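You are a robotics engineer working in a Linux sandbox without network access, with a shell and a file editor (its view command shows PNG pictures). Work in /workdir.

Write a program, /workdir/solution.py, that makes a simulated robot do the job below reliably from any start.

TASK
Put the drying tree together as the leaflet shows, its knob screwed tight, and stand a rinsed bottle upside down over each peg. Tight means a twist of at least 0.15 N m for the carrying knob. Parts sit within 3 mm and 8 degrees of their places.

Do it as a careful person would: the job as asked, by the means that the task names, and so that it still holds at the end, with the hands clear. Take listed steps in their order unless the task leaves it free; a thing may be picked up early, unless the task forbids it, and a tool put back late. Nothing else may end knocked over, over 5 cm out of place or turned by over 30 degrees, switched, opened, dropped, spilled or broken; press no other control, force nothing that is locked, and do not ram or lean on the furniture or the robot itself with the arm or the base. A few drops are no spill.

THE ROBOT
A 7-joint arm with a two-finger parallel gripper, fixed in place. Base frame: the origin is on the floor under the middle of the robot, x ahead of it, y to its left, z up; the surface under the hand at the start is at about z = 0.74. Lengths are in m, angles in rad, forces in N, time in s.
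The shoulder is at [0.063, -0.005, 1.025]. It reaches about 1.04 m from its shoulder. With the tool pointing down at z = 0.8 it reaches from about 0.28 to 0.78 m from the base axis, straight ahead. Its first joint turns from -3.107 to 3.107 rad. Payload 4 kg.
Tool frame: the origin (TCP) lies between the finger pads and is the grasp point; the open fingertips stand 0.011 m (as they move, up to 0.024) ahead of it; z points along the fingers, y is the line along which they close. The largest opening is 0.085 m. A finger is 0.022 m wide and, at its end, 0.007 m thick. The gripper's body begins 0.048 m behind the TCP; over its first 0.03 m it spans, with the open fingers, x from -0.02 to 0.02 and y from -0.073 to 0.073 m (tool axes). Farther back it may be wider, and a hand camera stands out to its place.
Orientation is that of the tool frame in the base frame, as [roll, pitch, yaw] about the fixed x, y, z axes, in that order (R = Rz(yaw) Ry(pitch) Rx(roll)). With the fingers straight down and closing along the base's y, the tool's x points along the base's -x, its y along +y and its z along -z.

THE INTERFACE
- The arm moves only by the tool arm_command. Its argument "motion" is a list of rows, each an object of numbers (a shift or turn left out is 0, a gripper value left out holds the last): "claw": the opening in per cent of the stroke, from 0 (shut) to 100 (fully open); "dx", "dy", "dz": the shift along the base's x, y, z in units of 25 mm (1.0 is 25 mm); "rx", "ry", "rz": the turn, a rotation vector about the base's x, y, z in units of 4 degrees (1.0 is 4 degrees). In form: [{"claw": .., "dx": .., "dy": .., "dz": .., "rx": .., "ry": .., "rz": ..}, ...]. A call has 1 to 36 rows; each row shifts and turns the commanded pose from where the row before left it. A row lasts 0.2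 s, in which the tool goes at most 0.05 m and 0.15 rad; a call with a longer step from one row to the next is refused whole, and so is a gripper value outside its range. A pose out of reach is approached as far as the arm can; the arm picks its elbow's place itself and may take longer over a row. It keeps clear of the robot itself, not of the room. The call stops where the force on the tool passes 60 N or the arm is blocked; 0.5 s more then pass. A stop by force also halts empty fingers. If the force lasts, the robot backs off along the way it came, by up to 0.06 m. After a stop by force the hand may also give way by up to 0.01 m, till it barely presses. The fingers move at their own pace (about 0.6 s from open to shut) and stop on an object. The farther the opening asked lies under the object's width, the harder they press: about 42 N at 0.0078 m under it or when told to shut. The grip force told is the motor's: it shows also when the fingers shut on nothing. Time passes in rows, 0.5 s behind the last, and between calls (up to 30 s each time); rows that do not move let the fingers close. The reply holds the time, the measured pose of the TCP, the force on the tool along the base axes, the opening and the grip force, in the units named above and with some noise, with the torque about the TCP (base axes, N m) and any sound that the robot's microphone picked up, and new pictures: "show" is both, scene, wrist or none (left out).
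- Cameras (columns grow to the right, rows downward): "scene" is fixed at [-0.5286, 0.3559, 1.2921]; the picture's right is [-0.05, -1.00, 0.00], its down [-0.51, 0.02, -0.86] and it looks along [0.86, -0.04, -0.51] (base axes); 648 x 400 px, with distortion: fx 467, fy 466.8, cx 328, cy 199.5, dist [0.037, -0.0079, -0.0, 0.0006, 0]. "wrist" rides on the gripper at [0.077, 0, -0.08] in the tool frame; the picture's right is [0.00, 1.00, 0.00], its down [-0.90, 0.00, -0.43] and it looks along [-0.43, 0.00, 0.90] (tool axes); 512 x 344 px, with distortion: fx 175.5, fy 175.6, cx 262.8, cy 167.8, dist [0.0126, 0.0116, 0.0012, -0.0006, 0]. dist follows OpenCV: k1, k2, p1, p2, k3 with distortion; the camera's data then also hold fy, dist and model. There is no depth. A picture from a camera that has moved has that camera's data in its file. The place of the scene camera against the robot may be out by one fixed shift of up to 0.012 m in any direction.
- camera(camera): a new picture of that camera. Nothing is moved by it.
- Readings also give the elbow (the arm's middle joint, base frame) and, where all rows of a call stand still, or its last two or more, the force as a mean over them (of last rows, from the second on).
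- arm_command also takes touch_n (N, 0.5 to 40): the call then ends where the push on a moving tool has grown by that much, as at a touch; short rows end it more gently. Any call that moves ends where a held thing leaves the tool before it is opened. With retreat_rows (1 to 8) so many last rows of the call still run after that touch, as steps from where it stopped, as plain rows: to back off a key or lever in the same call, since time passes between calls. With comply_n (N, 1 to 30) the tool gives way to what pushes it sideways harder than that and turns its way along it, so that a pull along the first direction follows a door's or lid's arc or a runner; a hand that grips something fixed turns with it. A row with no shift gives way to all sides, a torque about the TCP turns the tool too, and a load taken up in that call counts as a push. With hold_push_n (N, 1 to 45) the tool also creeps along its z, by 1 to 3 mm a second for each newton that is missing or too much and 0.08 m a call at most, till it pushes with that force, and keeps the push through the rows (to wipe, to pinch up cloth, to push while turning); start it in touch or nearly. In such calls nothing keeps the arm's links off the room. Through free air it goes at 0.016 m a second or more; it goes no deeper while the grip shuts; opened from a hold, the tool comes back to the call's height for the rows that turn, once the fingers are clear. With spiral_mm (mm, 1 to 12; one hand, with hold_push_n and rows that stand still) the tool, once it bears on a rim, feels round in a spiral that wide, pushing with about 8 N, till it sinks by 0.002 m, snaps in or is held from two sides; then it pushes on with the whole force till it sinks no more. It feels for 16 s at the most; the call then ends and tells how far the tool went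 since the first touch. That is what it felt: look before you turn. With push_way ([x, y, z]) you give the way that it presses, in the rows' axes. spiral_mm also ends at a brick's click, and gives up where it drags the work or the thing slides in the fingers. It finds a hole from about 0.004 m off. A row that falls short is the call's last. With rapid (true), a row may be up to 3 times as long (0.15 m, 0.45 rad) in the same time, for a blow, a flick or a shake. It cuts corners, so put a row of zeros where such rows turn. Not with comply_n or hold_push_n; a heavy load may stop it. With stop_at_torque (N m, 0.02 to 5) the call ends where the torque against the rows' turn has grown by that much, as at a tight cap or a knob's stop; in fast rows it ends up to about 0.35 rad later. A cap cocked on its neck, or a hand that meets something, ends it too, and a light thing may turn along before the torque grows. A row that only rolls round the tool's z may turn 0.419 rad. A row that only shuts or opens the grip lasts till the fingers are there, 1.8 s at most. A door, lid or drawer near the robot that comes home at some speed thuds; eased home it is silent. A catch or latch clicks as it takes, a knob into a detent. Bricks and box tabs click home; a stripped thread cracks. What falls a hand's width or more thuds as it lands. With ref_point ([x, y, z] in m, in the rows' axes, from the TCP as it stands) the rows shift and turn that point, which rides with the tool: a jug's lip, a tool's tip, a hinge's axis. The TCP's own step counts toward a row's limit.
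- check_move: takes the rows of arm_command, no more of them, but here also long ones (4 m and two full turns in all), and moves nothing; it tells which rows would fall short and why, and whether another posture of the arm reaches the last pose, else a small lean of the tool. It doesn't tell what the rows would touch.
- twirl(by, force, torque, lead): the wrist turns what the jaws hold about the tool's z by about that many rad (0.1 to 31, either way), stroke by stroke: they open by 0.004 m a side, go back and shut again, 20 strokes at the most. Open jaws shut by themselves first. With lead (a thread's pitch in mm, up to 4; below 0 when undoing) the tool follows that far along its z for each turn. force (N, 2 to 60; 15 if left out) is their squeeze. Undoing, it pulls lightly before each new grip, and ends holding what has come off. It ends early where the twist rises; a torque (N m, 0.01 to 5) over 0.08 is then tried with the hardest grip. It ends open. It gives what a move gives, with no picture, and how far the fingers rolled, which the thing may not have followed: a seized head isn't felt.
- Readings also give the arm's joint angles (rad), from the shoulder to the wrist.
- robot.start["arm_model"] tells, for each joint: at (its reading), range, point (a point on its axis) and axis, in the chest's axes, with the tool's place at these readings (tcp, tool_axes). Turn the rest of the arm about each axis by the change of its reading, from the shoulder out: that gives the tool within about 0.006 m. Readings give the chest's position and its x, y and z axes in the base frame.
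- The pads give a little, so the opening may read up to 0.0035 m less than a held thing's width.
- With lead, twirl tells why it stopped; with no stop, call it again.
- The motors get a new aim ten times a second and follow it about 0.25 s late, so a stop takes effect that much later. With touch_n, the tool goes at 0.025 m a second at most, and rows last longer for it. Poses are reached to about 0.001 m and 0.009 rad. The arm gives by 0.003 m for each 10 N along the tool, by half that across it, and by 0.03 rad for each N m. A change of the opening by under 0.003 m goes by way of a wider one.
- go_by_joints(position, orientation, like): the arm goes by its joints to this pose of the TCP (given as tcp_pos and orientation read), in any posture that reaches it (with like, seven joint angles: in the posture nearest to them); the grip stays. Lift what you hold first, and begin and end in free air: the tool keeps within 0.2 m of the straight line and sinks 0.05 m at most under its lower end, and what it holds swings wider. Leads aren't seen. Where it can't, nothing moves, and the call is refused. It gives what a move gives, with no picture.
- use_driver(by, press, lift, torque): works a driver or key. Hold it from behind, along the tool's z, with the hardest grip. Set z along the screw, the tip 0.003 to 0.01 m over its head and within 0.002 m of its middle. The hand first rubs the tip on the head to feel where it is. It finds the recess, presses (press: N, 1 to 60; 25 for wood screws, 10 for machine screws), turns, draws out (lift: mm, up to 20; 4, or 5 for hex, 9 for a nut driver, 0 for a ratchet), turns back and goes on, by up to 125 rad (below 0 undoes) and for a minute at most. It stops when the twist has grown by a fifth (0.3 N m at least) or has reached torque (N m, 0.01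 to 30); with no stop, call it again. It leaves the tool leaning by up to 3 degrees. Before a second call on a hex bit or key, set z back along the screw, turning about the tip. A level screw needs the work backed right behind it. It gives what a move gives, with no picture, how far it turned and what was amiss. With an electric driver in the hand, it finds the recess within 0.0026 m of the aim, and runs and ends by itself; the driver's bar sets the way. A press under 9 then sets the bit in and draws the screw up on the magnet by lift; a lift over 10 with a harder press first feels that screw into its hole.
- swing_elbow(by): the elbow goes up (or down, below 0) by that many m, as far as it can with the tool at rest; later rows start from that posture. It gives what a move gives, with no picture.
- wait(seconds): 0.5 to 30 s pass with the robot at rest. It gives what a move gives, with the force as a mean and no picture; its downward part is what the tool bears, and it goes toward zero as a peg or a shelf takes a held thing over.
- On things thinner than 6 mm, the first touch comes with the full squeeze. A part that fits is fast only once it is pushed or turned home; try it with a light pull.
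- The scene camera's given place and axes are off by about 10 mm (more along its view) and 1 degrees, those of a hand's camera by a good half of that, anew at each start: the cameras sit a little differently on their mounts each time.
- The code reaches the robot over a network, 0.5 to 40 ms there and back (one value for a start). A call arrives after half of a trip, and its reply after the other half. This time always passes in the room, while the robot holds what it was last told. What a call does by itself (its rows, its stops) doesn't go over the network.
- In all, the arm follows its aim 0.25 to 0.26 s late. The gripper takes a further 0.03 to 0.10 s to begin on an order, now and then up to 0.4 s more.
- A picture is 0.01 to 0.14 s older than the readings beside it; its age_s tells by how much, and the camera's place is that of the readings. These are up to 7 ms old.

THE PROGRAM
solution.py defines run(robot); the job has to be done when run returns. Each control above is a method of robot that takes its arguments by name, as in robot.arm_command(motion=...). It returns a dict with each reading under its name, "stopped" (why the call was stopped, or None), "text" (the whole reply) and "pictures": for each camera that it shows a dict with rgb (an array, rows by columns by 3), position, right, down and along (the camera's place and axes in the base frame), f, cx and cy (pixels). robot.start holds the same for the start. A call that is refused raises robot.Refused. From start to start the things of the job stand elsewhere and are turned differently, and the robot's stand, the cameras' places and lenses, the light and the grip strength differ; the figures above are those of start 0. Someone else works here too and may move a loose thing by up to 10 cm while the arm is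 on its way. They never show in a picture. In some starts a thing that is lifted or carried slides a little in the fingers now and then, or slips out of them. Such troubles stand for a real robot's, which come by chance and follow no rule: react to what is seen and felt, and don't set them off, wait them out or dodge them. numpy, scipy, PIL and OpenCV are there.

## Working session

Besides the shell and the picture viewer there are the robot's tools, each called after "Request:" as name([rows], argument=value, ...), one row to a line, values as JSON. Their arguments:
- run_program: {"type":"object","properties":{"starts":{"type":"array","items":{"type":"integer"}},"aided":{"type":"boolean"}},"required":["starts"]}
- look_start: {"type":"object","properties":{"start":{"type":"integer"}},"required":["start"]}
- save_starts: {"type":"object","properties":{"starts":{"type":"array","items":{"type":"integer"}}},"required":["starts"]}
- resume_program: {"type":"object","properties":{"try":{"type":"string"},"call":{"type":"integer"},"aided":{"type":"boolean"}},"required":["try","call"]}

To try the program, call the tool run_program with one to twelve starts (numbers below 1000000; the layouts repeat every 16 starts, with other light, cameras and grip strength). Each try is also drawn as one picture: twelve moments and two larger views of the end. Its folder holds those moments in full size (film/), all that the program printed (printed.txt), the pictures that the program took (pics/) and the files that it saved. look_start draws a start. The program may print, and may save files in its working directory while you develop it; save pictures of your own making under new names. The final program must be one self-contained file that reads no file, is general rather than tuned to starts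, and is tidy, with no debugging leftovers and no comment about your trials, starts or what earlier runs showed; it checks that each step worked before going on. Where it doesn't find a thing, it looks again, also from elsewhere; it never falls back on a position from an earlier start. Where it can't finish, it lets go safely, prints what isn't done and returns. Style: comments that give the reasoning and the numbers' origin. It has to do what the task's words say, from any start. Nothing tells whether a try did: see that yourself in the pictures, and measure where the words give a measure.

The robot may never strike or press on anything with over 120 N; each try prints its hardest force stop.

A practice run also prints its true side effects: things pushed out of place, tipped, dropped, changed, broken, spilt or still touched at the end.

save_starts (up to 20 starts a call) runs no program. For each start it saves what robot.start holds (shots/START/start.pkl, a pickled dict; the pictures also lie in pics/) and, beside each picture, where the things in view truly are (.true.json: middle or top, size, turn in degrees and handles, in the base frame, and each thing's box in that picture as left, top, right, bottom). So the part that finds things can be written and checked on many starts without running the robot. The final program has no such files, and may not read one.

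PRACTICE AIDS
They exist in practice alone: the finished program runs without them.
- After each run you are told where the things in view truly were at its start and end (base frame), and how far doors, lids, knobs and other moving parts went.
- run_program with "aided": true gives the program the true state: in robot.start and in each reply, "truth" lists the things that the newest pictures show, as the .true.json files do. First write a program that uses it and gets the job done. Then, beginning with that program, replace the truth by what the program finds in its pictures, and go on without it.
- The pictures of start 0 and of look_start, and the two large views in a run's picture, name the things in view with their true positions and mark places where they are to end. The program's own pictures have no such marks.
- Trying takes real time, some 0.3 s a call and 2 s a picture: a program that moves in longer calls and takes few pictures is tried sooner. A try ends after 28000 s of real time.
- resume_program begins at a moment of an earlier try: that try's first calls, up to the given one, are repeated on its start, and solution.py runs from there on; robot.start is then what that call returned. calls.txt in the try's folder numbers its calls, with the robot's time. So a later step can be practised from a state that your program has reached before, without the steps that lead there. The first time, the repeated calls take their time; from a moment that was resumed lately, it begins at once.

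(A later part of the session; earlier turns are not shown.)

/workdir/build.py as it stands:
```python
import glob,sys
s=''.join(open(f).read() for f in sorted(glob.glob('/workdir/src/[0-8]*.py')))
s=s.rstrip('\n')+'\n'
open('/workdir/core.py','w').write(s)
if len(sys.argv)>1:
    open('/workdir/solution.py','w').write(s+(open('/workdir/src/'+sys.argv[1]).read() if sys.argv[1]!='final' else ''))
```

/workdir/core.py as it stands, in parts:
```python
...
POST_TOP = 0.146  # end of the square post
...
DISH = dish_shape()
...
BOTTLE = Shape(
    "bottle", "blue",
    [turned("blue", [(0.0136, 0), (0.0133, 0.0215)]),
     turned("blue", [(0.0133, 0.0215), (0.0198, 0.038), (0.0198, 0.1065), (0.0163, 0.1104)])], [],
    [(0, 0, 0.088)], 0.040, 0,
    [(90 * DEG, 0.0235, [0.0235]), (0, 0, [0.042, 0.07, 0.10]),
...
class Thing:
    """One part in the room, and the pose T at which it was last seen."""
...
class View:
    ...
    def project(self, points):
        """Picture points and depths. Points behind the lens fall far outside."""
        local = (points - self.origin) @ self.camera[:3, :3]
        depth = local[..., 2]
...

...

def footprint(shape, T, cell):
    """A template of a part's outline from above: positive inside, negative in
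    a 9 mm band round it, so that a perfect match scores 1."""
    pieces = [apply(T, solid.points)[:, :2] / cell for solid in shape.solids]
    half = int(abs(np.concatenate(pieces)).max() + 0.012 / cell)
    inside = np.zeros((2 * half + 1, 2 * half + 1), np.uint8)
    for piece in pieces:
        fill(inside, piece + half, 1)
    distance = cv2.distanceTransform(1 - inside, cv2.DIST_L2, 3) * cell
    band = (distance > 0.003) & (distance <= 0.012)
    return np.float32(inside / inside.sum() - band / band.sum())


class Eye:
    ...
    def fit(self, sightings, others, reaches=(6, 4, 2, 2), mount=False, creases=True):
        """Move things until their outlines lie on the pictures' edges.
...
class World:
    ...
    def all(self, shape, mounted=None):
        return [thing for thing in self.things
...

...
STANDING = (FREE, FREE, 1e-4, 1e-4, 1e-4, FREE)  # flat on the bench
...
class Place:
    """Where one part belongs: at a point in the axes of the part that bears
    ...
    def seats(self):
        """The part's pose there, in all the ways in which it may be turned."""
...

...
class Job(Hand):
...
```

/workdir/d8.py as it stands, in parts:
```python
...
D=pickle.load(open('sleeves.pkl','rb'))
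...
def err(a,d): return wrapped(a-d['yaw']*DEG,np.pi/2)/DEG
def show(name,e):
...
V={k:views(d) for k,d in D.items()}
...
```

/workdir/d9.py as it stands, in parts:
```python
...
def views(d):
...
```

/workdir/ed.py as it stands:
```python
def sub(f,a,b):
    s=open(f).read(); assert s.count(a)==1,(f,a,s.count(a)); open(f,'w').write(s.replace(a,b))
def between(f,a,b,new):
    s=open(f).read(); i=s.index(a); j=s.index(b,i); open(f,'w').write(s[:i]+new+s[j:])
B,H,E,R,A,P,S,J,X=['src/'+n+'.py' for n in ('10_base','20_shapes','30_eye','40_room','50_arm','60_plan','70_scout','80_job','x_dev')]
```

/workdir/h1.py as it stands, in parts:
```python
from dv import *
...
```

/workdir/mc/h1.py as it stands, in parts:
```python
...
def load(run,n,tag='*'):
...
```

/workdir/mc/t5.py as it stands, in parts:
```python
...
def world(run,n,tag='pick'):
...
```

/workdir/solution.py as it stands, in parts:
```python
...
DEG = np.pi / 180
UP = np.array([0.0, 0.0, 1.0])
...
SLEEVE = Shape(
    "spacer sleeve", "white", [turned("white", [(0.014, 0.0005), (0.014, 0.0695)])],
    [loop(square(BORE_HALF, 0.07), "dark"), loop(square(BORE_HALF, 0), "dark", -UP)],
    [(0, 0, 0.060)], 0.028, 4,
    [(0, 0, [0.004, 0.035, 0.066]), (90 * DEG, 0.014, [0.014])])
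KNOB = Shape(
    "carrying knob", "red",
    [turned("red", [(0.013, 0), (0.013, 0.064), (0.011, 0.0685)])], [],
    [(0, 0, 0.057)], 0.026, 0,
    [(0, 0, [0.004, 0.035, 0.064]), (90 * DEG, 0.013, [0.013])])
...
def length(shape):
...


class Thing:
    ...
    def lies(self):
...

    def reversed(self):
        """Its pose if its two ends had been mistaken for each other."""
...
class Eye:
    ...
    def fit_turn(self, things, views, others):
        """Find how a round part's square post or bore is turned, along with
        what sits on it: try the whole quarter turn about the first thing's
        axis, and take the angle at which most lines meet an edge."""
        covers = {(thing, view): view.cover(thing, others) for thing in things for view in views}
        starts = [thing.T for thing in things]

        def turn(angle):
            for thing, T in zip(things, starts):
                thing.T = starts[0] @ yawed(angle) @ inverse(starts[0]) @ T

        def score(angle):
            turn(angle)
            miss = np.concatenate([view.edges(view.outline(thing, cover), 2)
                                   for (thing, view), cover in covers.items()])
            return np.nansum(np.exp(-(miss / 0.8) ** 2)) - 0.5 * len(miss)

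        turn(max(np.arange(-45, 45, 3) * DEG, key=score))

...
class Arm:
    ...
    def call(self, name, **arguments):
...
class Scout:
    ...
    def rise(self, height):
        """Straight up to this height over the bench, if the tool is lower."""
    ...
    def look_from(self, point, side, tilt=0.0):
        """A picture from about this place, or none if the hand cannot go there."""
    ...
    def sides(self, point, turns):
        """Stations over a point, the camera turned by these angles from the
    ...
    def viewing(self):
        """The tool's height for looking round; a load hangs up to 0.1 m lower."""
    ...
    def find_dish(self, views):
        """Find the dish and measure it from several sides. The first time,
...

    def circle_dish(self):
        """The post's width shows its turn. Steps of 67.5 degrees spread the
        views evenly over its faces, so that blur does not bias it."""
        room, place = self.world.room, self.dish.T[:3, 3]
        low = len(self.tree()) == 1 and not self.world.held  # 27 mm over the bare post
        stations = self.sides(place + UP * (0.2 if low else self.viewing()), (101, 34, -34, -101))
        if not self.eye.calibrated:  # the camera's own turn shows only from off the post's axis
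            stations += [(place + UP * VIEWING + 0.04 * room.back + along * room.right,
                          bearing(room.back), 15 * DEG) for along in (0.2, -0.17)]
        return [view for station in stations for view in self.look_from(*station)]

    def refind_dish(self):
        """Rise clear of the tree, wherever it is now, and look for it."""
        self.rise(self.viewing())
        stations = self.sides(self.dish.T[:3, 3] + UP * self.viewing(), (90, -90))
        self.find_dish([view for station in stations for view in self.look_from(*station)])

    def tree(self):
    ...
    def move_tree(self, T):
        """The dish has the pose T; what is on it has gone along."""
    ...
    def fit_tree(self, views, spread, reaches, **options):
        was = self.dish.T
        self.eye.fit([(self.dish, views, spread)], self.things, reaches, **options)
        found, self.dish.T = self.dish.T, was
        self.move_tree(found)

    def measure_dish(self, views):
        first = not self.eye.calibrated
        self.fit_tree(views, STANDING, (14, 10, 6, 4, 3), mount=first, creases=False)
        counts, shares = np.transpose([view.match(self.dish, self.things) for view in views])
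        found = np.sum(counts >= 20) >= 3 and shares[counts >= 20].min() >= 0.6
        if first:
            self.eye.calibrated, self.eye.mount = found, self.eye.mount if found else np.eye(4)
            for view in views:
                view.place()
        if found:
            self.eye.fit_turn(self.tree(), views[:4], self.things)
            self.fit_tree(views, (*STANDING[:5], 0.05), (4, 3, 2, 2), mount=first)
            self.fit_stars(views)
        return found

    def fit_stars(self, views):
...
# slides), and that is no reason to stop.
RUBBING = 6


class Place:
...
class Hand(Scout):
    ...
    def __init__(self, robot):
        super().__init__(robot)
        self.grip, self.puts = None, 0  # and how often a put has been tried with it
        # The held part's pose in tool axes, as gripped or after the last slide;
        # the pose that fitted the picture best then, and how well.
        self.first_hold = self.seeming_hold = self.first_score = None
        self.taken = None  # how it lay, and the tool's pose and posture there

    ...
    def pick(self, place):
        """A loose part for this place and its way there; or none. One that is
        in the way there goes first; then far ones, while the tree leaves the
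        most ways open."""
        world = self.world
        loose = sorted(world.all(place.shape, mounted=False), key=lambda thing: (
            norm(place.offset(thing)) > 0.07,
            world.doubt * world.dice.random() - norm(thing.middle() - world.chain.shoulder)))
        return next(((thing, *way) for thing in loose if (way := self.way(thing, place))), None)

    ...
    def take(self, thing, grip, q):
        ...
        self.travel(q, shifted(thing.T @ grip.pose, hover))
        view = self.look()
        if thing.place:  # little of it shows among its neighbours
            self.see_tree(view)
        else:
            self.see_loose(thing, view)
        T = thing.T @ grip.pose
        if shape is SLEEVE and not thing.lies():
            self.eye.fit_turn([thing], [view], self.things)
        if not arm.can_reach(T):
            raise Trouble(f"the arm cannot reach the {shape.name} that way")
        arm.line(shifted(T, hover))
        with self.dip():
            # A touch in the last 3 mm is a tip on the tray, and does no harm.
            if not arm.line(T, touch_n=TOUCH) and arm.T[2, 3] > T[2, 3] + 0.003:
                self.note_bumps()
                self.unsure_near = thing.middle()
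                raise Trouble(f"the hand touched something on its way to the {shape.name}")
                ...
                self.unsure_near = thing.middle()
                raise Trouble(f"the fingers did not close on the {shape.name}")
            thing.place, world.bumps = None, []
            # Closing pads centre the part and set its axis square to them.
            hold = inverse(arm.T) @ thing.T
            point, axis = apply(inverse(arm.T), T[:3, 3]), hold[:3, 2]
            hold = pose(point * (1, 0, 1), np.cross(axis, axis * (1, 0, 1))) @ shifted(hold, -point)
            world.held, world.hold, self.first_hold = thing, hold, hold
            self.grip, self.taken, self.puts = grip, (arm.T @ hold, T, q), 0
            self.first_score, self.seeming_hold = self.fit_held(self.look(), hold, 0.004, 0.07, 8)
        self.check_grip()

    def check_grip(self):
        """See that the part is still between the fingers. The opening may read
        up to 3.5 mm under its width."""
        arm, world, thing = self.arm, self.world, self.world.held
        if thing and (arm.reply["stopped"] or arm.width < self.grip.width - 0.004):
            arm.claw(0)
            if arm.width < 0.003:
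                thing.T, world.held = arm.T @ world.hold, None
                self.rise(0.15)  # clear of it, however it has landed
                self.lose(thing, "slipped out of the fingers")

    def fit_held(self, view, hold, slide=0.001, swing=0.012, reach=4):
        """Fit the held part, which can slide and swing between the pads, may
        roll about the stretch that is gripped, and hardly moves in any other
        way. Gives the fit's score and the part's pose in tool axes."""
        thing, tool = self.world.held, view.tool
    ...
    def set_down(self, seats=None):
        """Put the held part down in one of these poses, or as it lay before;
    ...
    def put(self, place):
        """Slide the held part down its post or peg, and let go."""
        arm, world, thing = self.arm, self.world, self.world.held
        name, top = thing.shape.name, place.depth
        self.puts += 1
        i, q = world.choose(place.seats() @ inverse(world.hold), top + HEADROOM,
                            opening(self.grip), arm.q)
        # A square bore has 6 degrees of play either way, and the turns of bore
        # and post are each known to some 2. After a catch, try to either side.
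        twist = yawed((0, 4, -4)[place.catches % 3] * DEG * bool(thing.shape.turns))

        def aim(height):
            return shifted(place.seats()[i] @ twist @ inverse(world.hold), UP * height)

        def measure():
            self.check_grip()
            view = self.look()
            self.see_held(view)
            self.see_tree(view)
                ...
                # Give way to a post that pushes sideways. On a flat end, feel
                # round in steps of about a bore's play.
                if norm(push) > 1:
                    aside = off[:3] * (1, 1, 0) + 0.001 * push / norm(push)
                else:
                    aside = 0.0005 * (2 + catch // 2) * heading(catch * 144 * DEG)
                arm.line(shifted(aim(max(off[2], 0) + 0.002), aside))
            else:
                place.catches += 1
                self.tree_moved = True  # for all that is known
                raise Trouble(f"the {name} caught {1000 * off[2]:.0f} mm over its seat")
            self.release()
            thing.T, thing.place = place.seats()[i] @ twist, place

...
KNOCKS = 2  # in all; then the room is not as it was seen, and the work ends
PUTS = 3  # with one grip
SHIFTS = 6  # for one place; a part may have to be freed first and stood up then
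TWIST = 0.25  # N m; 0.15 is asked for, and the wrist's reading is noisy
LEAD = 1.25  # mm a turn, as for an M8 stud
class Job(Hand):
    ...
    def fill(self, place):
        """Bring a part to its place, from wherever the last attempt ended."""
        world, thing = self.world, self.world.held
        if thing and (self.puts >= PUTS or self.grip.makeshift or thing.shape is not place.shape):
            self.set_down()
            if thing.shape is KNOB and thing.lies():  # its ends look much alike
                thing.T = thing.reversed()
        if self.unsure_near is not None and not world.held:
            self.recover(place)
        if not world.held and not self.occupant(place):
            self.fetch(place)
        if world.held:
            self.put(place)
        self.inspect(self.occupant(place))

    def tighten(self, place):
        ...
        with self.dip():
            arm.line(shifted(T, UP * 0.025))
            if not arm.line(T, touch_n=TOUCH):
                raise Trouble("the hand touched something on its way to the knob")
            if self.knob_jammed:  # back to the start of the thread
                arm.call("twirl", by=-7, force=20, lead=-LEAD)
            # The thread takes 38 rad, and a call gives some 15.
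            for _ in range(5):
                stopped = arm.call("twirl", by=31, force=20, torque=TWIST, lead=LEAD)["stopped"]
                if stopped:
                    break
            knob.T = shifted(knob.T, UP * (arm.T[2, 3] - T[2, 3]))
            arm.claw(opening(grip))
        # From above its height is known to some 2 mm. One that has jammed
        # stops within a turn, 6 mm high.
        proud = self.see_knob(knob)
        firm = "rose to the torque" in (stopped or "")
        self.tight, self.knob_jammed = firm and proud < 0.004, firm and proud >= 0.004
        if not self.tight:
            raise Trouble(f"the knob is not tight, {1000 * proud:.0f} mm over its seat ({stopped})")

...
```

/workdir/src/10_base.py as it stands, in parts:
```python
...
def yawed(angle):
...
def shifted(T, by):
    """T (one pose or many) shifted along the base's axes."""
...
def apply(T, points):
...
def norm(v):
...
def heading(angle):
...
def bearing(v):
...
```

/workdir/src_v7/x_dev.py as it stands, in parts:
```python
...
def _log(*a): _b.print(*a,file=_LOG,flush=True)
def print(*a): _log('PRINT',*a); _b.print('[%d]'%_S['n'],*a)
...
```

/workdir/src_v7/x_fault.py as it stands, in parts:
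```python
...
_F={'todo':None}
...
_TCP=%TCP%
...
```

```bash
cd /workdir && for f in runs/0[12]*/log.txt runs/030*/log.txt; do awk -v f=$f '/^TAKE/{t=$2" "$3} /^PRINT/{p=$0} /^DISH/{n++; if(n>1) print substr(f,6,16), "|", t, "|", substr(p,16,50), "|", $0}' $f; done | grep -v 030_start500024 | cut -c1-170; cat src/x_fault.py bf.py
```

```text
010_start2/log.t | bottle [ |  left out: go_by_joints was refused: it found no w | DISH drip d [ 0.2 -1.2 -0.3] lean 0.0/0 yaw 0.3
010_start2/log.t | bottle [ | the drip dish was not found | DISH drip d [-0.4 -0.5  0. ] lean 0.0/0 yaw 0.1
010_start2/log.t | bottle [ |  left out: go_by_joints was refused: it found no w | DISH drip d [-0.4 -0.5  0. ] lean 0.0/0 yaw 0.1
010_start2/log.t | bottle [ | the drip dish was not found | DISH drip d [-0.4 -0.6  0. ] lean 0.0/0 yaw 0.1
010_start2/log.t | bottle [ |  left out: go_by_joints was refused: it found no w | DISH drip d [-0.4 -0.6  0. ] lean 0.0/0 yaw 0.1
010_start2/log.t | bottle [ | the drip dish was not found | DISH drip d [-0.3 -0.5  0. ] lean 0.0/0 yaw 0.4
010_start2/log.t | bottle [ |  left out: go_by_joints was refused: it found no w | DISH drip d [-0.3 -0.5  0. ] lean 0.0/0 yaw 0.4
010_start2/log.t | bottle [ | the drip dish was not found | DISH drip d [-0.5 -0.6  0. ] lean 0.0/0 yaw 0.6
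011_start11/log. | bottle [269.9 | the dish is no longer where it was | DISH drip d [ 0.5 -0.4 -0. ] lean 0.0/0 yaw 2.3
011_start11/log. | bottle [269.9 | the dish is no longer where it was | DISH drip d [ 0.5 -0.4  0. ] lean 0.0/0 yaw -0.9
011_start11/log. | bottle [269.9 | the dish is no longer where it was | DISH drip d [ 0.6 -0.3 -0. ] lean 0.0/0 yaw -4.0
011_start4/log.t | spacer sleeve | the dish is no longer where it was | DISH drip d [0.  0.3 0. ] lean 0.0/0 yaw 1.1
014_start1/log.t | spacer sleeve |  | DISH SHIFTED
014_start1/log.t | spacer sleeve | the dish is no longer where it was | DISH drip d [-0.2  0.1  0. ] lean 0.0/0 yaw -0.1
014_start11/log. | carrying knob | the carrying knob caught 9 mm over its seat | DISH drip d [-0.4 -0.4 -0. ] lean 0.0/0 yaw -0.5
014_start11/log. | carrying knob | the carrying knob caught 9 mm over its seat | DISH drip d [-0.4 -0.4 -0. ] lean 0.0/0 yaw -0.2
014_start11/log. | carrying knob | the carrying knob caught 8 mm over its seat | DISH drip d [-0.3 -0.4 -0. ] lean 0.0/0 yaw -0.0
014_start3/log.t | bottle [125.2 | the spacer sleeve is no longer where it was | DISH SHIFTED
014_start3/log.t | bottle [125.2 | the dish is no longer where it was | DISH drip d [-0.   0.9  0. ] lean 0.0/0 yaw -1.5
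014_start5/log.t | large peg |  | DISH SHIFTED
014_start5/log.t | large peg | the dish is no longer where it was | DISH drip d [ 0.2 -0.   0.1] lean 0.0/0 yaw -1.1
014_start7/log.t | bottle [232.4 | the carrying knob slipped out of the fingers | DISH SHIFTED
014_start7/log.t | bottle [232.4 | the dish is no longer where it was | DISH drip d [-0.5  0.1 -0. ] lean 0.0/0 yaw -0.3
014_start8/log.t | carrying knob |  | DISH SHIFTED
014_start8/log.t | carrying knob | the dish is no longer where it was | DISH drip d [-0.   0.5  0. ] lean 0.0/0 yaw -0.1
018_start0/log.t | carrying knob | the carrying knob caught 10 mm over its seat | DISH drip d [-0.1 -0.9  0. ] lean 0.0/0 yaw -0.6
018_start0/log.t | carrying knob | the carrying knob caught 12 mm over its seat | DISH drip d [-0.1 -1.   0. ] lean 0.0/0 yaw -0.2
018_start0/log.t | carrying knob | the carrying knob caught 7 mm over its seat | DISH drip d [-0.  -0.9  0. ] lean 0.0/0 yaw -0.1
029_start500109/ |  | the drip dish was not found | DISH drip d [ 0.4 -0.   0. ] lean 0.0/0 yaw 0.1

# ---- fault injection ----
_F={'todo':None}
_take=Job.take
def _ftake(self,thing,grip,q):
    _take(self,thing,grip,q)
    arm=self.arm; rng=_F['rng']; sh=thing.shape
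    if not self.world.held or grip.makeshift: return
    key='bottle%d'%len(self.world.all(BOTTLE,mounted=True)) if sh is BOTTLE else sh.name.split()[0]
    if 'drop '+key in _F['todo']:
        _F['todo'].remove('drop '+key)
        at=thing.middle(); to=self.dish.T[:3,3]-at; to[2]=0; to/=norm(to)
        T=shifted(arm.T,to*rng.uniform(0,.02)+UP*rng.uniform(-.02,.02))@pose(turn=(0,rng.choice([-1,1])*rng.uniform(.05,.2),0))
        rows=[dict(r) for r in arm.rows(T,.02)]; rows[-1]['claw']=100*(sh.width+.02)/STROKE
        arm.call('arm_command',motion=rows+[{'dx':0.}]*5)
        _log('DROPPED',sh.name,at*1e3); arm.line(shifted(arm.T,UP*.03)); arm.claw(0)
    if 'dish '+key in _F['todo']:
        _F['todo'].remove('dish '+key)
        _log('DISH SHIFTED'); self.move_tree(shifted(self.dish.T,heading(rng.uniform(0,7))*rng.uniform(.02,.08))@yawed(rng.normal(0,.1)))
Job.take=_ftake
_pegs=Job.pegs
def _fpegs(self,star):
    if 'tray' in _F['todo']:
        _F['todo'].remove('tray'); B=self.world.all(BOTTLE); b=B[0]; d=heading(_F['rng'].uniform(0,7))*.06
        for t in sorted(B,key=lambda t:norm(t.middle()-b.middle()))[:4]: t.T=shifted(t.T,d)
        _log('TRAY SHIFTED')
    P=_pegs(self,star)
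    if 'farlast' in _F['todo'] and star.shape is SMALL_STAR: P=P[1:]+P[:1]
    return P
Job.pegs=_fpegs
_TCP=%TCP%
_run=run
def run(robot):
    k=int(np.argmin(norm(np.array(_TCP)-np.r_[robot.start['tcp_pos']])))
    _F['todo']=list(_PLANS.get(k,[])); _F['rng']=np.random.default_rng(k+%SEED%); _log('FAULTS',k,_F['todo'])
    _run(robot)
_put=Job.put
def _fput(self,place):
    if 'bias' in _F['todo'] and place.shape is BOTTLE and place.reseatings==0 and _F['rng'].random()<.4:
        d=heading(_F['rng'].uniform(0,7))*.0028; _log('BIASED',d*1e3); p=place.point.copy(); place.point=p+d
        try: _put(self,place)
        finally: place.point=p
    else: _put(self,place)
Job.put=_fput
_PLANS={0:['drop carrying'],13:['drop carrying'],7:['farlast'],1:['farlast'],15:['bias'],8:['bias'],3:['bias'],10:['bias','drop large'],2:['drop small','drop bottle5'],9:['drop large','drop bottle1'],6:['bias','drop small'],12:['farlast','drop carrying']}
import pickle,sys,os
T=[[round(float(x),4) for x in pickle.load(open(f'shots/{k}/start.pkl','rb'))['tcp_pos']] for k in range(16)]
open('src/x_tmp.py','w').write(open('src/x_dev.py').read()+open('src/x_fault.py').read().replace('%TCP%',str(T)).replace('%SEED%',sys.argv[1]))
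os.system('python3 build.py x_tmp.py'); print(T)
```

```bash
cd /workdir && sed -n '/^TIGHTEN/,/^TAKE bottle/p' runs/030_start500055/log.txt | cut -c1-260 | head -40; grep -n "DISH\|SEARCH\|SURVEY\|TAKE\|PUT\|FINISH\|SHIFT\|SET" runs/030_start500087/log.txt | cut -c1-120; grep -l "no room for the strokes" runs/*/printed.txt
```

```text
TIGHTEN
  138 346s arm_c claw45   d [0. 0. 0.] z264.1 F [-0.02, 0.17, 0.22] w38.4 
  139 347s arm_c    d [ 0.5  1.3 -0.7] res [ 0.1  0.4  0.8 -0.2 -0.4 -0.3] z263.4 F [-0.1, -0.1, -0.4] w38.4 
  140 348s arm_c  pic  d [ 0.  -0.2  0.1] z263.5 F [-0.13, -0.26, -0.22] w38.4 
  TREE drip d [-0.6 -0.  -0.1] lean 0.0/0 yaw 0.6 149/1.00 large  [-0.9  0.6  0.4] lean 0.4/0 yaw -0.4 124/0.98 small  [-0.7  0.4  0.4] lean 0.8/0 yaw -0.4 130/0.98
  TRACK carryi [-0.   0.7 -0.7] lean 0.2/0 64/0.97 off [-0.4 -0.3  0.4]
  141 349s arm_c    d [  1.4  -0.3 -16.4] res [ 1.  -0.2 -0.5  0.1  0.2  0.2] z247.1 F [0.0, -0.3, 0.3] w38.4 
  142 350s arm_c   touch d [ -1.6  -0.2 -25.3] res [-0.6 -0.4 -0.8  0.2 -0.2 -0.4] z221.8 F [0.3, 1.1, 0.0] w38.4 
  143 415s twirl    d [ 0.3 -0.3 -2.6] z219.2 F [-0.01, -0.11, -0.01] w38.4  fingers rolled:17.104 strokes:6
  144 486s twirl    d [ 0.6  0.4 -2.3] z216.9 F [-0.13, -0.05, 0.1] w38.4  fingers rolled:15.708 strokes:6
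  145 529s twirl    d [-0.4 -0.2 -1.4] z215.5 F [0.0, 0.3, 0.5] w25.3 the arm has no room for the strokes fingers rolled:3.211 strokes:7
  146 530s arm_c claw45   d [0. 0. 0.] z215.5 F [0.0, -0.21, 0.14] w38.2 
  147 531s arm_c    d [-0.4 -1.8 11.2] res [ -0.4  -1.8 -36.8   0.   -0.    0.5] z226.7 F [-0.9, 0.2, -0.1] w38.2  out of reach, approached as far as the arm can:row 2 (row 2: joint 6, 7 at its end (1 is at the shoulder); short by 0.013 m and 0.0 rad)
  148 532s arm_c  pic  d [-0.2  0.3  0.3] z227.0 F [0.19, 0.09, -0.42] w38.2 
  TREE drip d [ 0.3  0.2 -0.1] lean 0.0/0 yaw 0.6 159/1.00 large  [-0.1  0.8  0.4] lean 0.5/0 yaw -0.4 134/1.00 small  [-0.8  0.1  0.4] lean 0.6/0 yaw -0.5 131/1.00
  TRACK carryi [-0.2  0.1  0.1] lean 0.1/0 68/1.00 off [-0.5 -0.1 -5.8]
PRINT Trouble: the knob is not tight, 1 mm over its seat (the arm has no room for the strokes)
TIGHTEN
  149 533s arm_c claw45   d [ 0.   0.  -0.1] z226.9 F [-0.07, -0.17, 0.39] w38.2 
  150 537s go_by    d [ 30.7 -10.5 158.6] q [1.35, 0.9, 1.96, 1.34, -1.32, 1.88, -2.97] z385.5 F [-0.6, -0.4, 0.7] w38.2 
  151 539s go_by    d [ -19.8  -50.  -102.6] q [1.12, 0.76, 1.3, 1.3, -0.89, 1.75, -2.76] z282.9 F [0.0, 0.3, -0.5] w38.2 
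  152 541s go_by    d [-31.4  -5.1 -24.8] q [0.93, 0.62, 0.66, 1.27, -0.45, 1.6, -2.53] z258.1 F [-0.4, 0.1, -0.4] w38.2 
  153 544s go_by    d [-2.  46.6 50.2] q [0.74, 0.47, -0.01, 1.24, 0.0, 1.43, -2.31] z308.3 F [0.2, 0.1, 0.5] w38.2 
  154 545s go_by    d [ 22.3  21.2 -52.4] q [0.74, 0.57, -0.0, 1.24, 0.0, 1.33, -2.31] z255.9 F [-0.3, -0.5, 0.3] w38.2 
  155 545s arm_c  pic  d [-0.1 -0.1  0.6] z256.5 F [-0.25, 0.11, -0.29] w38.2 
  TREE drip d [ 0.4  0.1 -0.1] lean 0.0/0 yaw 0.6 146/1.00 large  [0.1 0.6 0.4] lean 0.3/0 yaw -0.3 133/0.98 small  [-0.5 -0.2  0.3] lean 0.3/0 yaw -0.6 134/1.00
  TRACK carryi [ 0.  -0.2  0. ] lean 0.2/0 49/0.96 off [-0.3 -0.3  0. ]
  156 547s arm_c    d [  1.4   0.6 -14.5] res [ 0.4  0.6  0.4 -0.4  0.2 -0.1] z242.0 F [-0.9, -0.5, 0.1] w38.2 
  157 548s arm_c   touch d [  0.1  -0.3 -26.2] res [ 0.5  0.3 -0.8  0.2 -0.1 -0.1] z215.8 F [0.4, -1.0, -0.4] w38.2 
  158 574s twirl    d [ 0.  -0.5 -0.4] z215.4 F [0.06, -0.05, -0.14] w38.2 the twist at the wrist rose to the torque asked for fingers rolled:2.618 strokes:3
  159 575s arm_c claw45   d [ 0.1 -0.5  0.1] z215.5 F [-0.17, -0.11, -0.09] w38.2 
  160 576s arm_c    d [-0.6 -0.2 41.6] res [-0.6 -0.2  0.6  0.1 -0.  -0. ] z257.1 F [-0.1, 0.5, -0.4] w38.2 
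  161 577s arm_c  pic  d [ 0.1  0.  -0.5] z256.6 F [0.12, -0.01, 0.17] w38.2 
  TREE drip d [ 0.6  0.2 -0.1] lean 0.0/0 yaw 0.6 152/1.00 large  [0.4 0.7 0.4] lean 0.3/0 yaw -0.4 131/0.98 small  [0.2 0.  0.3] lean 0.2/0 yaw 0.5 128/0.98
  TRACK carryi [ 0.4 -0.   1.1] lean 0.1/0 46/0.96 off [-0.2 -0.2  0.2]
TAKE bottle [108.4 611.1 763.9] lean 90 real 642s
45:DISH drip d [-0.1  0.6  0. ] lean 0.0/0 yaw -1.3
57:SEARCH missing []
58:SURVEY missing [] [  1.6  -2.1   1.5 -13.7   6.9  -5.2]
59:TAKE large peg star [282.4 716.2 771.1] lean 0 real 312s
64:  SETTLE large  [-0.1  0.9  0. ] lean 0.0/0 yaw -0.3 551/0.89
71:PUT at [ 0.  0. 22.] slant 0 camz -0.00
112:TAKE spacer sleeve [726.3 -32.1 775. ] lean 0 real 381s
117:  SETTLE spacer [0.3 0.8 0. ] lean 0.0/0 yaw 11.3 75/0.92
124:PUT at [ 0.  0. 52.] slant 20 camz -0.35
147:TAKE small peg star [477.6 590.  771. ] lean 0 real 409s
152:  SETTLE small  [ 0.7 -0.2 -0. ] lean 0.0/0 yaw -0.5 279/0.97
159:PUT at [  0.   0. 122.] slant 0 camz -0.00
182:TAKE carrying knob [700.4 188.9 774.3] lean 0 real 440s
188:  SETTLE carryi [ 0.6 -0.  -0. ] lean 0.0/0 54/1.00
195:PUT at [  0.   0. 154.] slant 0 camz 0.00
237:TAKE bottle [108.9 611.5 764.1] lean 90 real 602s
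243:  SETTLE bottle [ 0.6  0.4 -1.1] lean 90.0/90 138/0.99
250:PUT at [60.8 60.8  7.5] slant 80 camz -0.98
274:TAKE bottle [643.9  54.4 763.5] lean 90 real 644s
281:  SETTLE bottle [ 0.3 -0.2 -1. ] lean 90.0/90 139/0.99
288:PUT at [-60.8 -60.8   7.5] slant 80 camz -0.99
312:TAKE bottle [150.2 568.1 763.2] lean 90 real 686s
319:  SETTLE bottle [ 0.1 -0.3 -1.1] lean 90.0/90 139/0.98
326:PUT at [ 60.8 -60.8   7.5] slant 80 camz -0.99
350:TAKE bottle [603.5  98.6 763.8] lean 90 real 730s
357:  SETTLE bottle [ 0.3 -0.4 -0.8] lean 90.0/90 132/0.99
364:PUT at [-60.8  60.8   7.5] slant 70 camz -0.94
389:FINISH
403:TAKE bottle [191.8 524.5 763.6] lean 90 real 795s
409:  SETTLE bottle [ 0.4  0.4 -1.1] lean 90.0/90 128/1.00
416:PUT at [44.   0.   7.5] slant 62 camz -0.88
442:TAKE bottle [562.7 142.8 764.3] lean 90 real 843s
449:  SETTLE bottle [ 0.6 -0.4 -1.1] lean 90.0/90 142/0.98
456:PUT at [-44.    0.    7.5] slant 80 camz -0.98
480:TAKE bottle [233.3 480.8 763.6] lean 90 real 885s
488:  SETTLE bottle [ 0.5 -0.3 -0.9] lean 90.0/90 132/0.98
495:PUT at [ 0.  44.   7.5] slant 70 camz -0.94
520:TAKE bottle [521.9 186.9 764.4] lean 90 real 929s
527:  SETTLE bottle [ 0.5  0.9 -0.9] lean 90.0/90 127/0.99
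534:PUT at [ -0.  -44.    7.5] slant 62 camz -0.88
570:FINISH
589:TAKE bottle [452.5 404.8 924.4] lean 0 real 1008s
600:FINISH
601:PUT at [ -0.  -44.    7.5] slant 0 camz -0.00
640:TAKE bottle [452.1 401.5 924.3] lean 0 real 1062s
652:FINISH
653:PUT at [ -0.  -44.    7.5] slant 0 camz -0.00
runs/030_start500055/printed.txt
```

```bash
cd /workdir && cat > d10.py <<'E'
from h1 import *
rows=[]
for f in sorted(glob.glob('runs/0[1-3]*/log.txt')):
    run=f.split('/')[1]
    if run<'014': continue
    L=open(f).read().split('\n'); T=[i for i,l in enumerate(L) if ' twirl ' in l]
    if not T: continue
    b=[int(l.split()[0]) for l in L[:T[0]] if ' pic ' in l][-1]; a=[int(l.split()[0]) for l in L[T[0]:] if ' pic ' in l][0]
    q0,q1=(np.array(pickle.load(open(f'runs/{run}/r_{n:03d}.pkl','rb'))['joint angles']) for n in (b,a))
    rows.append((abs(q1-q0)[:6].max(),run,q0,q1,[L[i].split('rolled:')[1][:20] for i in T[:4]]))
rows.sort(key=lambda r:-r[0]); print(np.percentile([r[0] for r in rows],[10,50,75,90,100]))
for r in rows[:8]+rows[-3:]: print(*r)
E
python3 d10.py
```

```text
[0.04 0.39 0.72 0.93 2.09]
2.091 016_start3 [ 0.94  0.3  -0.01  1.64  0.    1.2   1.68] [ 1.72  1.15  2.08  1.68 -1.06  1.99 -0.95] ['17.977 strokes:6', '9.599 strokes:4', '9.425 strokes:4', '1.239 strokes:3']
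2.0789999999999997 030_start500055 [ 0.71  0.57 -0.06  1.22  0.04  1.35  1.06] [ 1.33  1.29  2.02  1.34 -1.38  2.05 -3.06] ['17.104 strokes:6', '15.708 strokes:6', '3.211 strokes:7', '2.618 strokes:3']
2.016 015_start3 [ 0.91  0.3  -0.04  1.65  0.01  1.2   1.94] [ 1.76  1.06  1.98  1.67 -0.99  1.88  0.35] ['17.977 strokes:6', '12.915 strokes:5', '6.964 strokes:5']
1.174 029_start500111 [-0.36  0.19  0.    1.79  0.    1.16  0.42] [ 0.56  0.28  1.18  1.84 -0.29  1.18 -1.87] ['15.882 strokes:6', '13.614 strokes:5', '8.29 strokes:5']
1.173 028_start500159 [-0.35  0.19  0.02  1.79 -0.01  1.16  0.83] [ 0.54  0.32  1.19  1.82 -0.33  1.22 -1.49] ['17.279 strokes:6', '15.882 strokes:6', '4.712 strokes:4']
0.956 016_start2 [ 0.25  0.15  0.03  1.83 -0.01  1.16  1.64] [ 1.05  0.2   0.98  1.86 -0.18  1.17 -1.49] ['17.977 strokes:6', '12.915 strokes:5', '8.029 strokes:6']
0.925 015_start5 [-0.08  0.17 -0.04  1.82  0.01  1.16  1.81] [ 0.68  0.22  0.89  1.84 -0.18  1.19 -0.63] ['17.977 strokes:6', '12.915 strokes:5', '7.121 strokes:5']
0.91 029_start500063 [-0.36  0.19  0.01  1.8  -0.    1.16  1.14] [ 0.37  0.23  0.92  1.82 -0.21  1.17 -1.28] ['17.628 strokes:6', '15.708 strokes:6', '4.712 strokes:4']
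0.022 015_start14 [ 0.98  0.53 -0.02  1.28  0.01  1.33 -0.94] [ 0.98  0.54 -0.01  1.26 -0.01  1.34 -0.52] ['15.01 strokes:6', '15.708 strokes:6', '7.4 strokes:5']
0.017 030_start500022 [ 1.01  0.6  -0.01  1.16  0.01  1.38  1.77] [ 1.01  0.6  -0.    1.16 -0.01  1.37 -1.11] ['17.628 strokes:6', '15.708 strokes:6', '5.149 strokes:4']
0.009000000000000008 014_start3 [ 0.95  0.3   0.    1.64  0.    1.21 -2.52] [ 0.94  0.3  -0.    1.64 -0.01  1.21 -1.74] ['16.057 strokes:6', '15.708 strokes:6', '5.603 strokes:4']
```

```bash
cd /workdir && python3 - <<'E'
from ed import *
sub(E,'''def footprint(shape, T, cell):''','''def squared(T, height, views):
    """T turned about its vertical axis to suit the square post's end, or bore,
    that these pictures show at this height. The directions of the edges tell,
    each taken fourfold so that all sides agree. Their places would tell less
    well, since they shift with blur and glare."""
    x, y = np.meshgrid(*[np.arange(-0.01, 0.01, 0.00025)] * 2)
    ring = abs(np.hypot(x, y) - 0.0073) < 0.0018
    total = 0
    for view in views:
        q = view.project(apply(T, np.dstack([x, y, x * 0 + height])))[0]
        flat = cv2.remap(view.rgb, np.float32(q), None, cv2.INTER_CUBIC).mean(2)
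        slope = (cv2.Sobel(flat, -1, 1, 0) + 1j * cv2.Sobel(flat, -1, 0, 1))[ring]
        total += np.average(np.exp(4j * np.angle(slope)), weights=abs(slope) + 1e-6)
    return T @ yawed(np.angle(total) / 4)


def footprint(shape, T, cell):''')
E
python3 build.py; cat > d11.py <<'E'
from d4 import *
def run(d,Vs,sp):
    t=Thing(DISH,squared(d['T'],POST_TOP,Vs)); 
    if sp: Vs[0].eye.fit([(t,Vs,(*STANDING[:5],sp))],[t],(4,3,2,2))
    return err(bearing(t.T[:3,0]),d)
for sp in (0,0.005,0.008,0.012,0.018,0.03): show(str(sp),[run(d,V[k],sp) for k,d in D.items()])
E
python3 d11.py; sed '/^now=/,$d' d8.py > d12.py; cat >> d12.py <<'E'
show('sleeve',[err(bearing(squared(d['T'],0.07,V[k])[:3,0]),d) for k,d in D.items()])
E
python3 d12.py
```

```text
0 mean 0.21 sd 1.00 [('029_start500063', 3.1), ('028_start500159', 2.3), ('029_start500024', 2.3), ('012_start24', 2.3), ('014_start6', 2.0)]
0.005 mean 0.21 sd 0.99 [('029_start500063', 3.1), ('029_start500024', 2.3), ('012_start24', 2.3), ('028_start500159', 2.3), ('014_start6', 2.0)]
0.008 mean 0.20 sd 0.97 [('029_start500063', 3.1), ('029_start500024', 2.3), ('012_start24', 2.2), ('028_start500159', 2.2), ('014_start6', 2.0)]
0.012 mean 0.19 sd 0.95 [('029_start500063', 3.0), ('029_start500024', 2.3), ('012_start24', 2.2), ('028_start500159', 2.1), ('014_start6', 2.0)]
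0.018 mean 0.17 sd 0.90 [('029_start500063', 3.0), ('029_start500024', 2.1), ('012_start24', 2.0), ('014_start6', 1.9), ('028_start500159', 1.8)]
0.03 mean 0.14 sd 0.85 [('029_start500063', 2.9), ('029_start500024', 1.9), ('012_start24', 1.8), ('014_start6', 1.8), ('011_start5', -1.8)]
sleeve mean -0.05 sd 0.79 [('028_start500083', 2.5), ('014_start11', 1.8), ('015_start11', 1.7), ('012_start18', -1.6), ('014_start3', -1.6)]
```

```bash
cd /workdir && sed -i 's/for sp in (0,0.005,0.008,0.012,0.018,0.03)/for sp in (0.03,0.04,0.05,0.08)/' d11.py && python3 d11.py
```

```text
0.03 mean 0.14 sd 0.85 [('029_start500063', 2.9), ('029_start500024', 1.9), ('012_start24', 1.8), ('014_start6', 1.8), ('011_start5', -1.8)]
0.04 mean 0.11 sd 0.84 [('029_start500063', 2.8), ('014_start6', 1.7), ('012_start24', 1.7), ('011_start5', -1.7), ('029_start500024', 1.7)]
0.05 mean 0.10 sd 0.84 [('029_start500063', 2.8), ('011_start5', -1.7), ('015_start13', -1.7), ('014_start6', 1.7), ('012_start24', 1.7)]
0.08 mean 0.09 sd 0.84 [('029_start500063', 2.8), ('015_start13', -1.8), ('030_start500024', -1.7), ('011_start5', -1.6), ('028_start500098', 1.6)]
```

```bash
cd /workdir && python3 - <<'E'
from ed import *
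sub(E,'''        """Find how a round part's square post or bore is turned, along with
        what sits on it: try the whole quarter turn about the first thing's
        axis, and take the angle at which most lines meet an edge."""''','''        """Find how the dish is turned, along with what sits on it: try the
        whole quarter turn about the first thing's axis, and take the angle at
        which most lines meet an edge."""''')
sub(S,'''    def circle_dish(self):
        """The post's width shows its turn. Steps of 67.5 degrees spread the
        views evenly over its faces, so that blur does not bias it."""
        room, place = self.world.room, self.dish.T[:3, 3]
        low = len(self.tree()) == 1 and not self.world.held  # 27 mm over the bare post
        stations = self.sides(place + UP * (0.2 if low else self.viewing()), (101, 34, -34, -101))
''','''    def post_in_view(self):
        return len(self.tree()) == 1 and not self.world.held

    def circle_dish(self):
        """Steps of 67.5 degrees spread the views evenly over the post's faces,
        so that they do not bias its turn. The fingers stay 27 mm over it."""
        room, place = self.world.room, self.dish.T[:3, 3]
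        height = 0.2 if self.post_in_view() else self.viewing()
        stations = self.sides(place + UP * height, (101, 34, -34, -101))
''')
sub(S,'''        if found:
            self.eye.fit_turn(self.tree(), views[:4], self.things)
''','''        if found:
            if self.post_in_view():
                self.dish.T = squared(self.dish.T, POST_TOP, views[:4])
            else:
                self.eye.fit_turn(self.tree(), views, self.things)
''')
sub(S,'''        self.rise(self.viewing())
        stations = self.sides(self.dish.T[:3, 3] + UP * self.viewing(), (90, -90))
        self.find_dish([view for station in stations for view in self.look_from(*station)])
''','''        was = self.dish.T
        self.rise(self.viewing())
        stations = self.sides(was[:3, 3] + UP * self.viewing(), (90, -90))
        try:
            self.find_dish([view for station in stations for view in self.look_from(*station)])
        except Trouble:
            self.move_tree(was)
            raise
''')
sub(J,"            self.eye.fit_turn([thing], [view], self.things)\n","            thing.T = squared(thing.T, length(SLEEVE), [view])\n")
sub(J,"self.grip, self.puts = None, 0  # and how often a put has been tried with it","self.grip, self.mishaps = None, 0  # and how many there have been with it")
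sub(J,"self.grip, self.taken, self.puts = grip","self.grip, self.taken, self.mishaps = grip")
sub(J,"        self.puts += 1\n","")
sub(J,'''        # A square bore has 6 degrees of play either way, and the turns of bore
        # and post are each known to some 2. After a catch, try to either side.
        twist = yawed((0, 4, -4)[place.catches % 3] * DEG * bool(thing.shape.turns))
''','''        # A square bore has 6 degrees of play either way, and the turns of bore
        # and post are each known to about 1. After two catches, try to either side.
        twist = yawed((0, 0, 4, -4)[place.catches % 4] * DEG * bool(thing.shape.turns))
''')
sub(J,'''                place.catches += 1
                self.tree_moved = True  # for all that is known
''','''                # The part has been pushed about, and the tree may have been:
                # the one is taken anew, and the other measured anew.
                place.catches += 1
                self.mishaps, self.tree_moved = MISHAPS, True
''')
sub(J,"PUTS = 3  # with one grip\n","")
sub(J,'''RUBBING = 6
''','''RUBBING = 6
MISHAPS = 2  # with one grip; then the part is put down, which also frees the view
''')
sub(J,'''                self.check_grip()
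                if self.tree_moved:
                    self.refind_dish()
                step(*arguments)
                return True
            except Trouble as trouble:
                print(f"Trouble: {trouble}")
        return False
''','''                self.check_grip()
                if self.world.held and (self.mishaps >= MISHAPS or self.grip.makeshift):
                    self.lay_aside(self.world.held)
                if self.tree_moved:
                    self.refind_dish()
                step(*arguments)
                return True
            except Trouble as trouble:
                self.mishaps += 1
                print(f"Trouble: {trouble}")
        return False

    def lay_aside(self, thing):
        self.set_down()
        if thing.shape is KNOB and thing.lies():  # its ends look much alike
            thing.T = thing.reversed()
''')
sub(J,'''        world, thing = self.world, self.world.held
        if thing and (self.puts >= PUTS or self.grip.makeshift or thing.shape is not place.shape):
            self.set_down()
            if thing.shape is KNOB and thing.lies():  # its ends look much alike
                thing.T = thing.reversed()
        if self.unsure_near''','''        world = self.world
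        if self.unsure_near''')
sub(J,'''                stopped = arm.call("twirl", by=31, force=20, torque=TWIST, lead=LEAD)["stopped"]
                if stopped:
''','''                stopped = arm.call("twirl", by=31, force=20, torque=TWIST, lead=LEAD)["stopped"]
                if abs(arm.q[2]) > 0.5 and arm.width > KNOB.width:  # the strokes let the elbow sink
                    with suppress(Refusal):
                        arm.call("swing_elbow", by=0.3)
                if stopped:
''')
E
grep -n "puts\b\|PUTS" src/*.py; python3 build.py final; python3 lint.py; awk 'length>100' solution.py
```

```text
src/30_eye.py:321:            # The task puts the mounting error at some 6 mm and 0.6 degrees.
src/60_plan.py:169:        puts = seats[None] @ grip.pose[:, None]
src/60_plan.py:176:            pairs = np.argwhere((take[:, None] < np.inf) & (puts[..., 2, 2] < 0.1))
src/60_plan.py:179:                k, _ = self.choose(puts[which, seat], rise, width, q_take[which, -1], take[which])
src/80_job.py:42:    """Takes parts and puts them down, looking before and after each step."""
undefined []
2058 lines
```

```bash
cd /workdir && python3 - <<'E'
s=open('src/x_fault.py').read()
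i=s.index('_PLANS={')
s=s[:i]+'''_put2=Job.put
def _fput2(self,place):
    sh=place.shape; key='miss '+('bottle%d'%len(self.world.all(BOTTLE,mounted=True)) if sh is BOTTLE else sh.name.split()[0])
    if key in _F['todo']:
        _F['todo'].remove(key); _log('MISSING ON PURPOSE')
        M=yawed(.4) if sh.turns else np.eye(4); d=heading(_F['rng'].uniform(0,7))*(0 if sh.turns else .012 if sh is BOTTLE else .008)
        place.seats=lambda:shifted(Place.seats(place)@M,d)
        try: _put2(self,place)
        finally: del place.seats
    else: _put2(self,place)
Job.put=_fput2
_PLANS={3:['miss large','miss bottle1'],5:['miss spacer','miss bottle5'],8:['miss small','dish bottle2'],2:['miss carrying','dish small'],6:['dish large','miss small'],13:['dish spacer','miss carrying']}
'''
open('src/x_fault.py','w').write(s)
s=open('src/x_fault.py').read().replace("_F['todo']=list(_PLANS.get(k,[]))","_F['todo']=list(_PLANS.get(k,[])) if norm(np.array(_TCP[k])-robot.start['tcp_pos'])<0.0008 else []")
open('src/x_fault.py','w').write(s)
E
python3 bf.py 11 >/dev/null; python3 -c "import solution"
```

```text
(no output)
```

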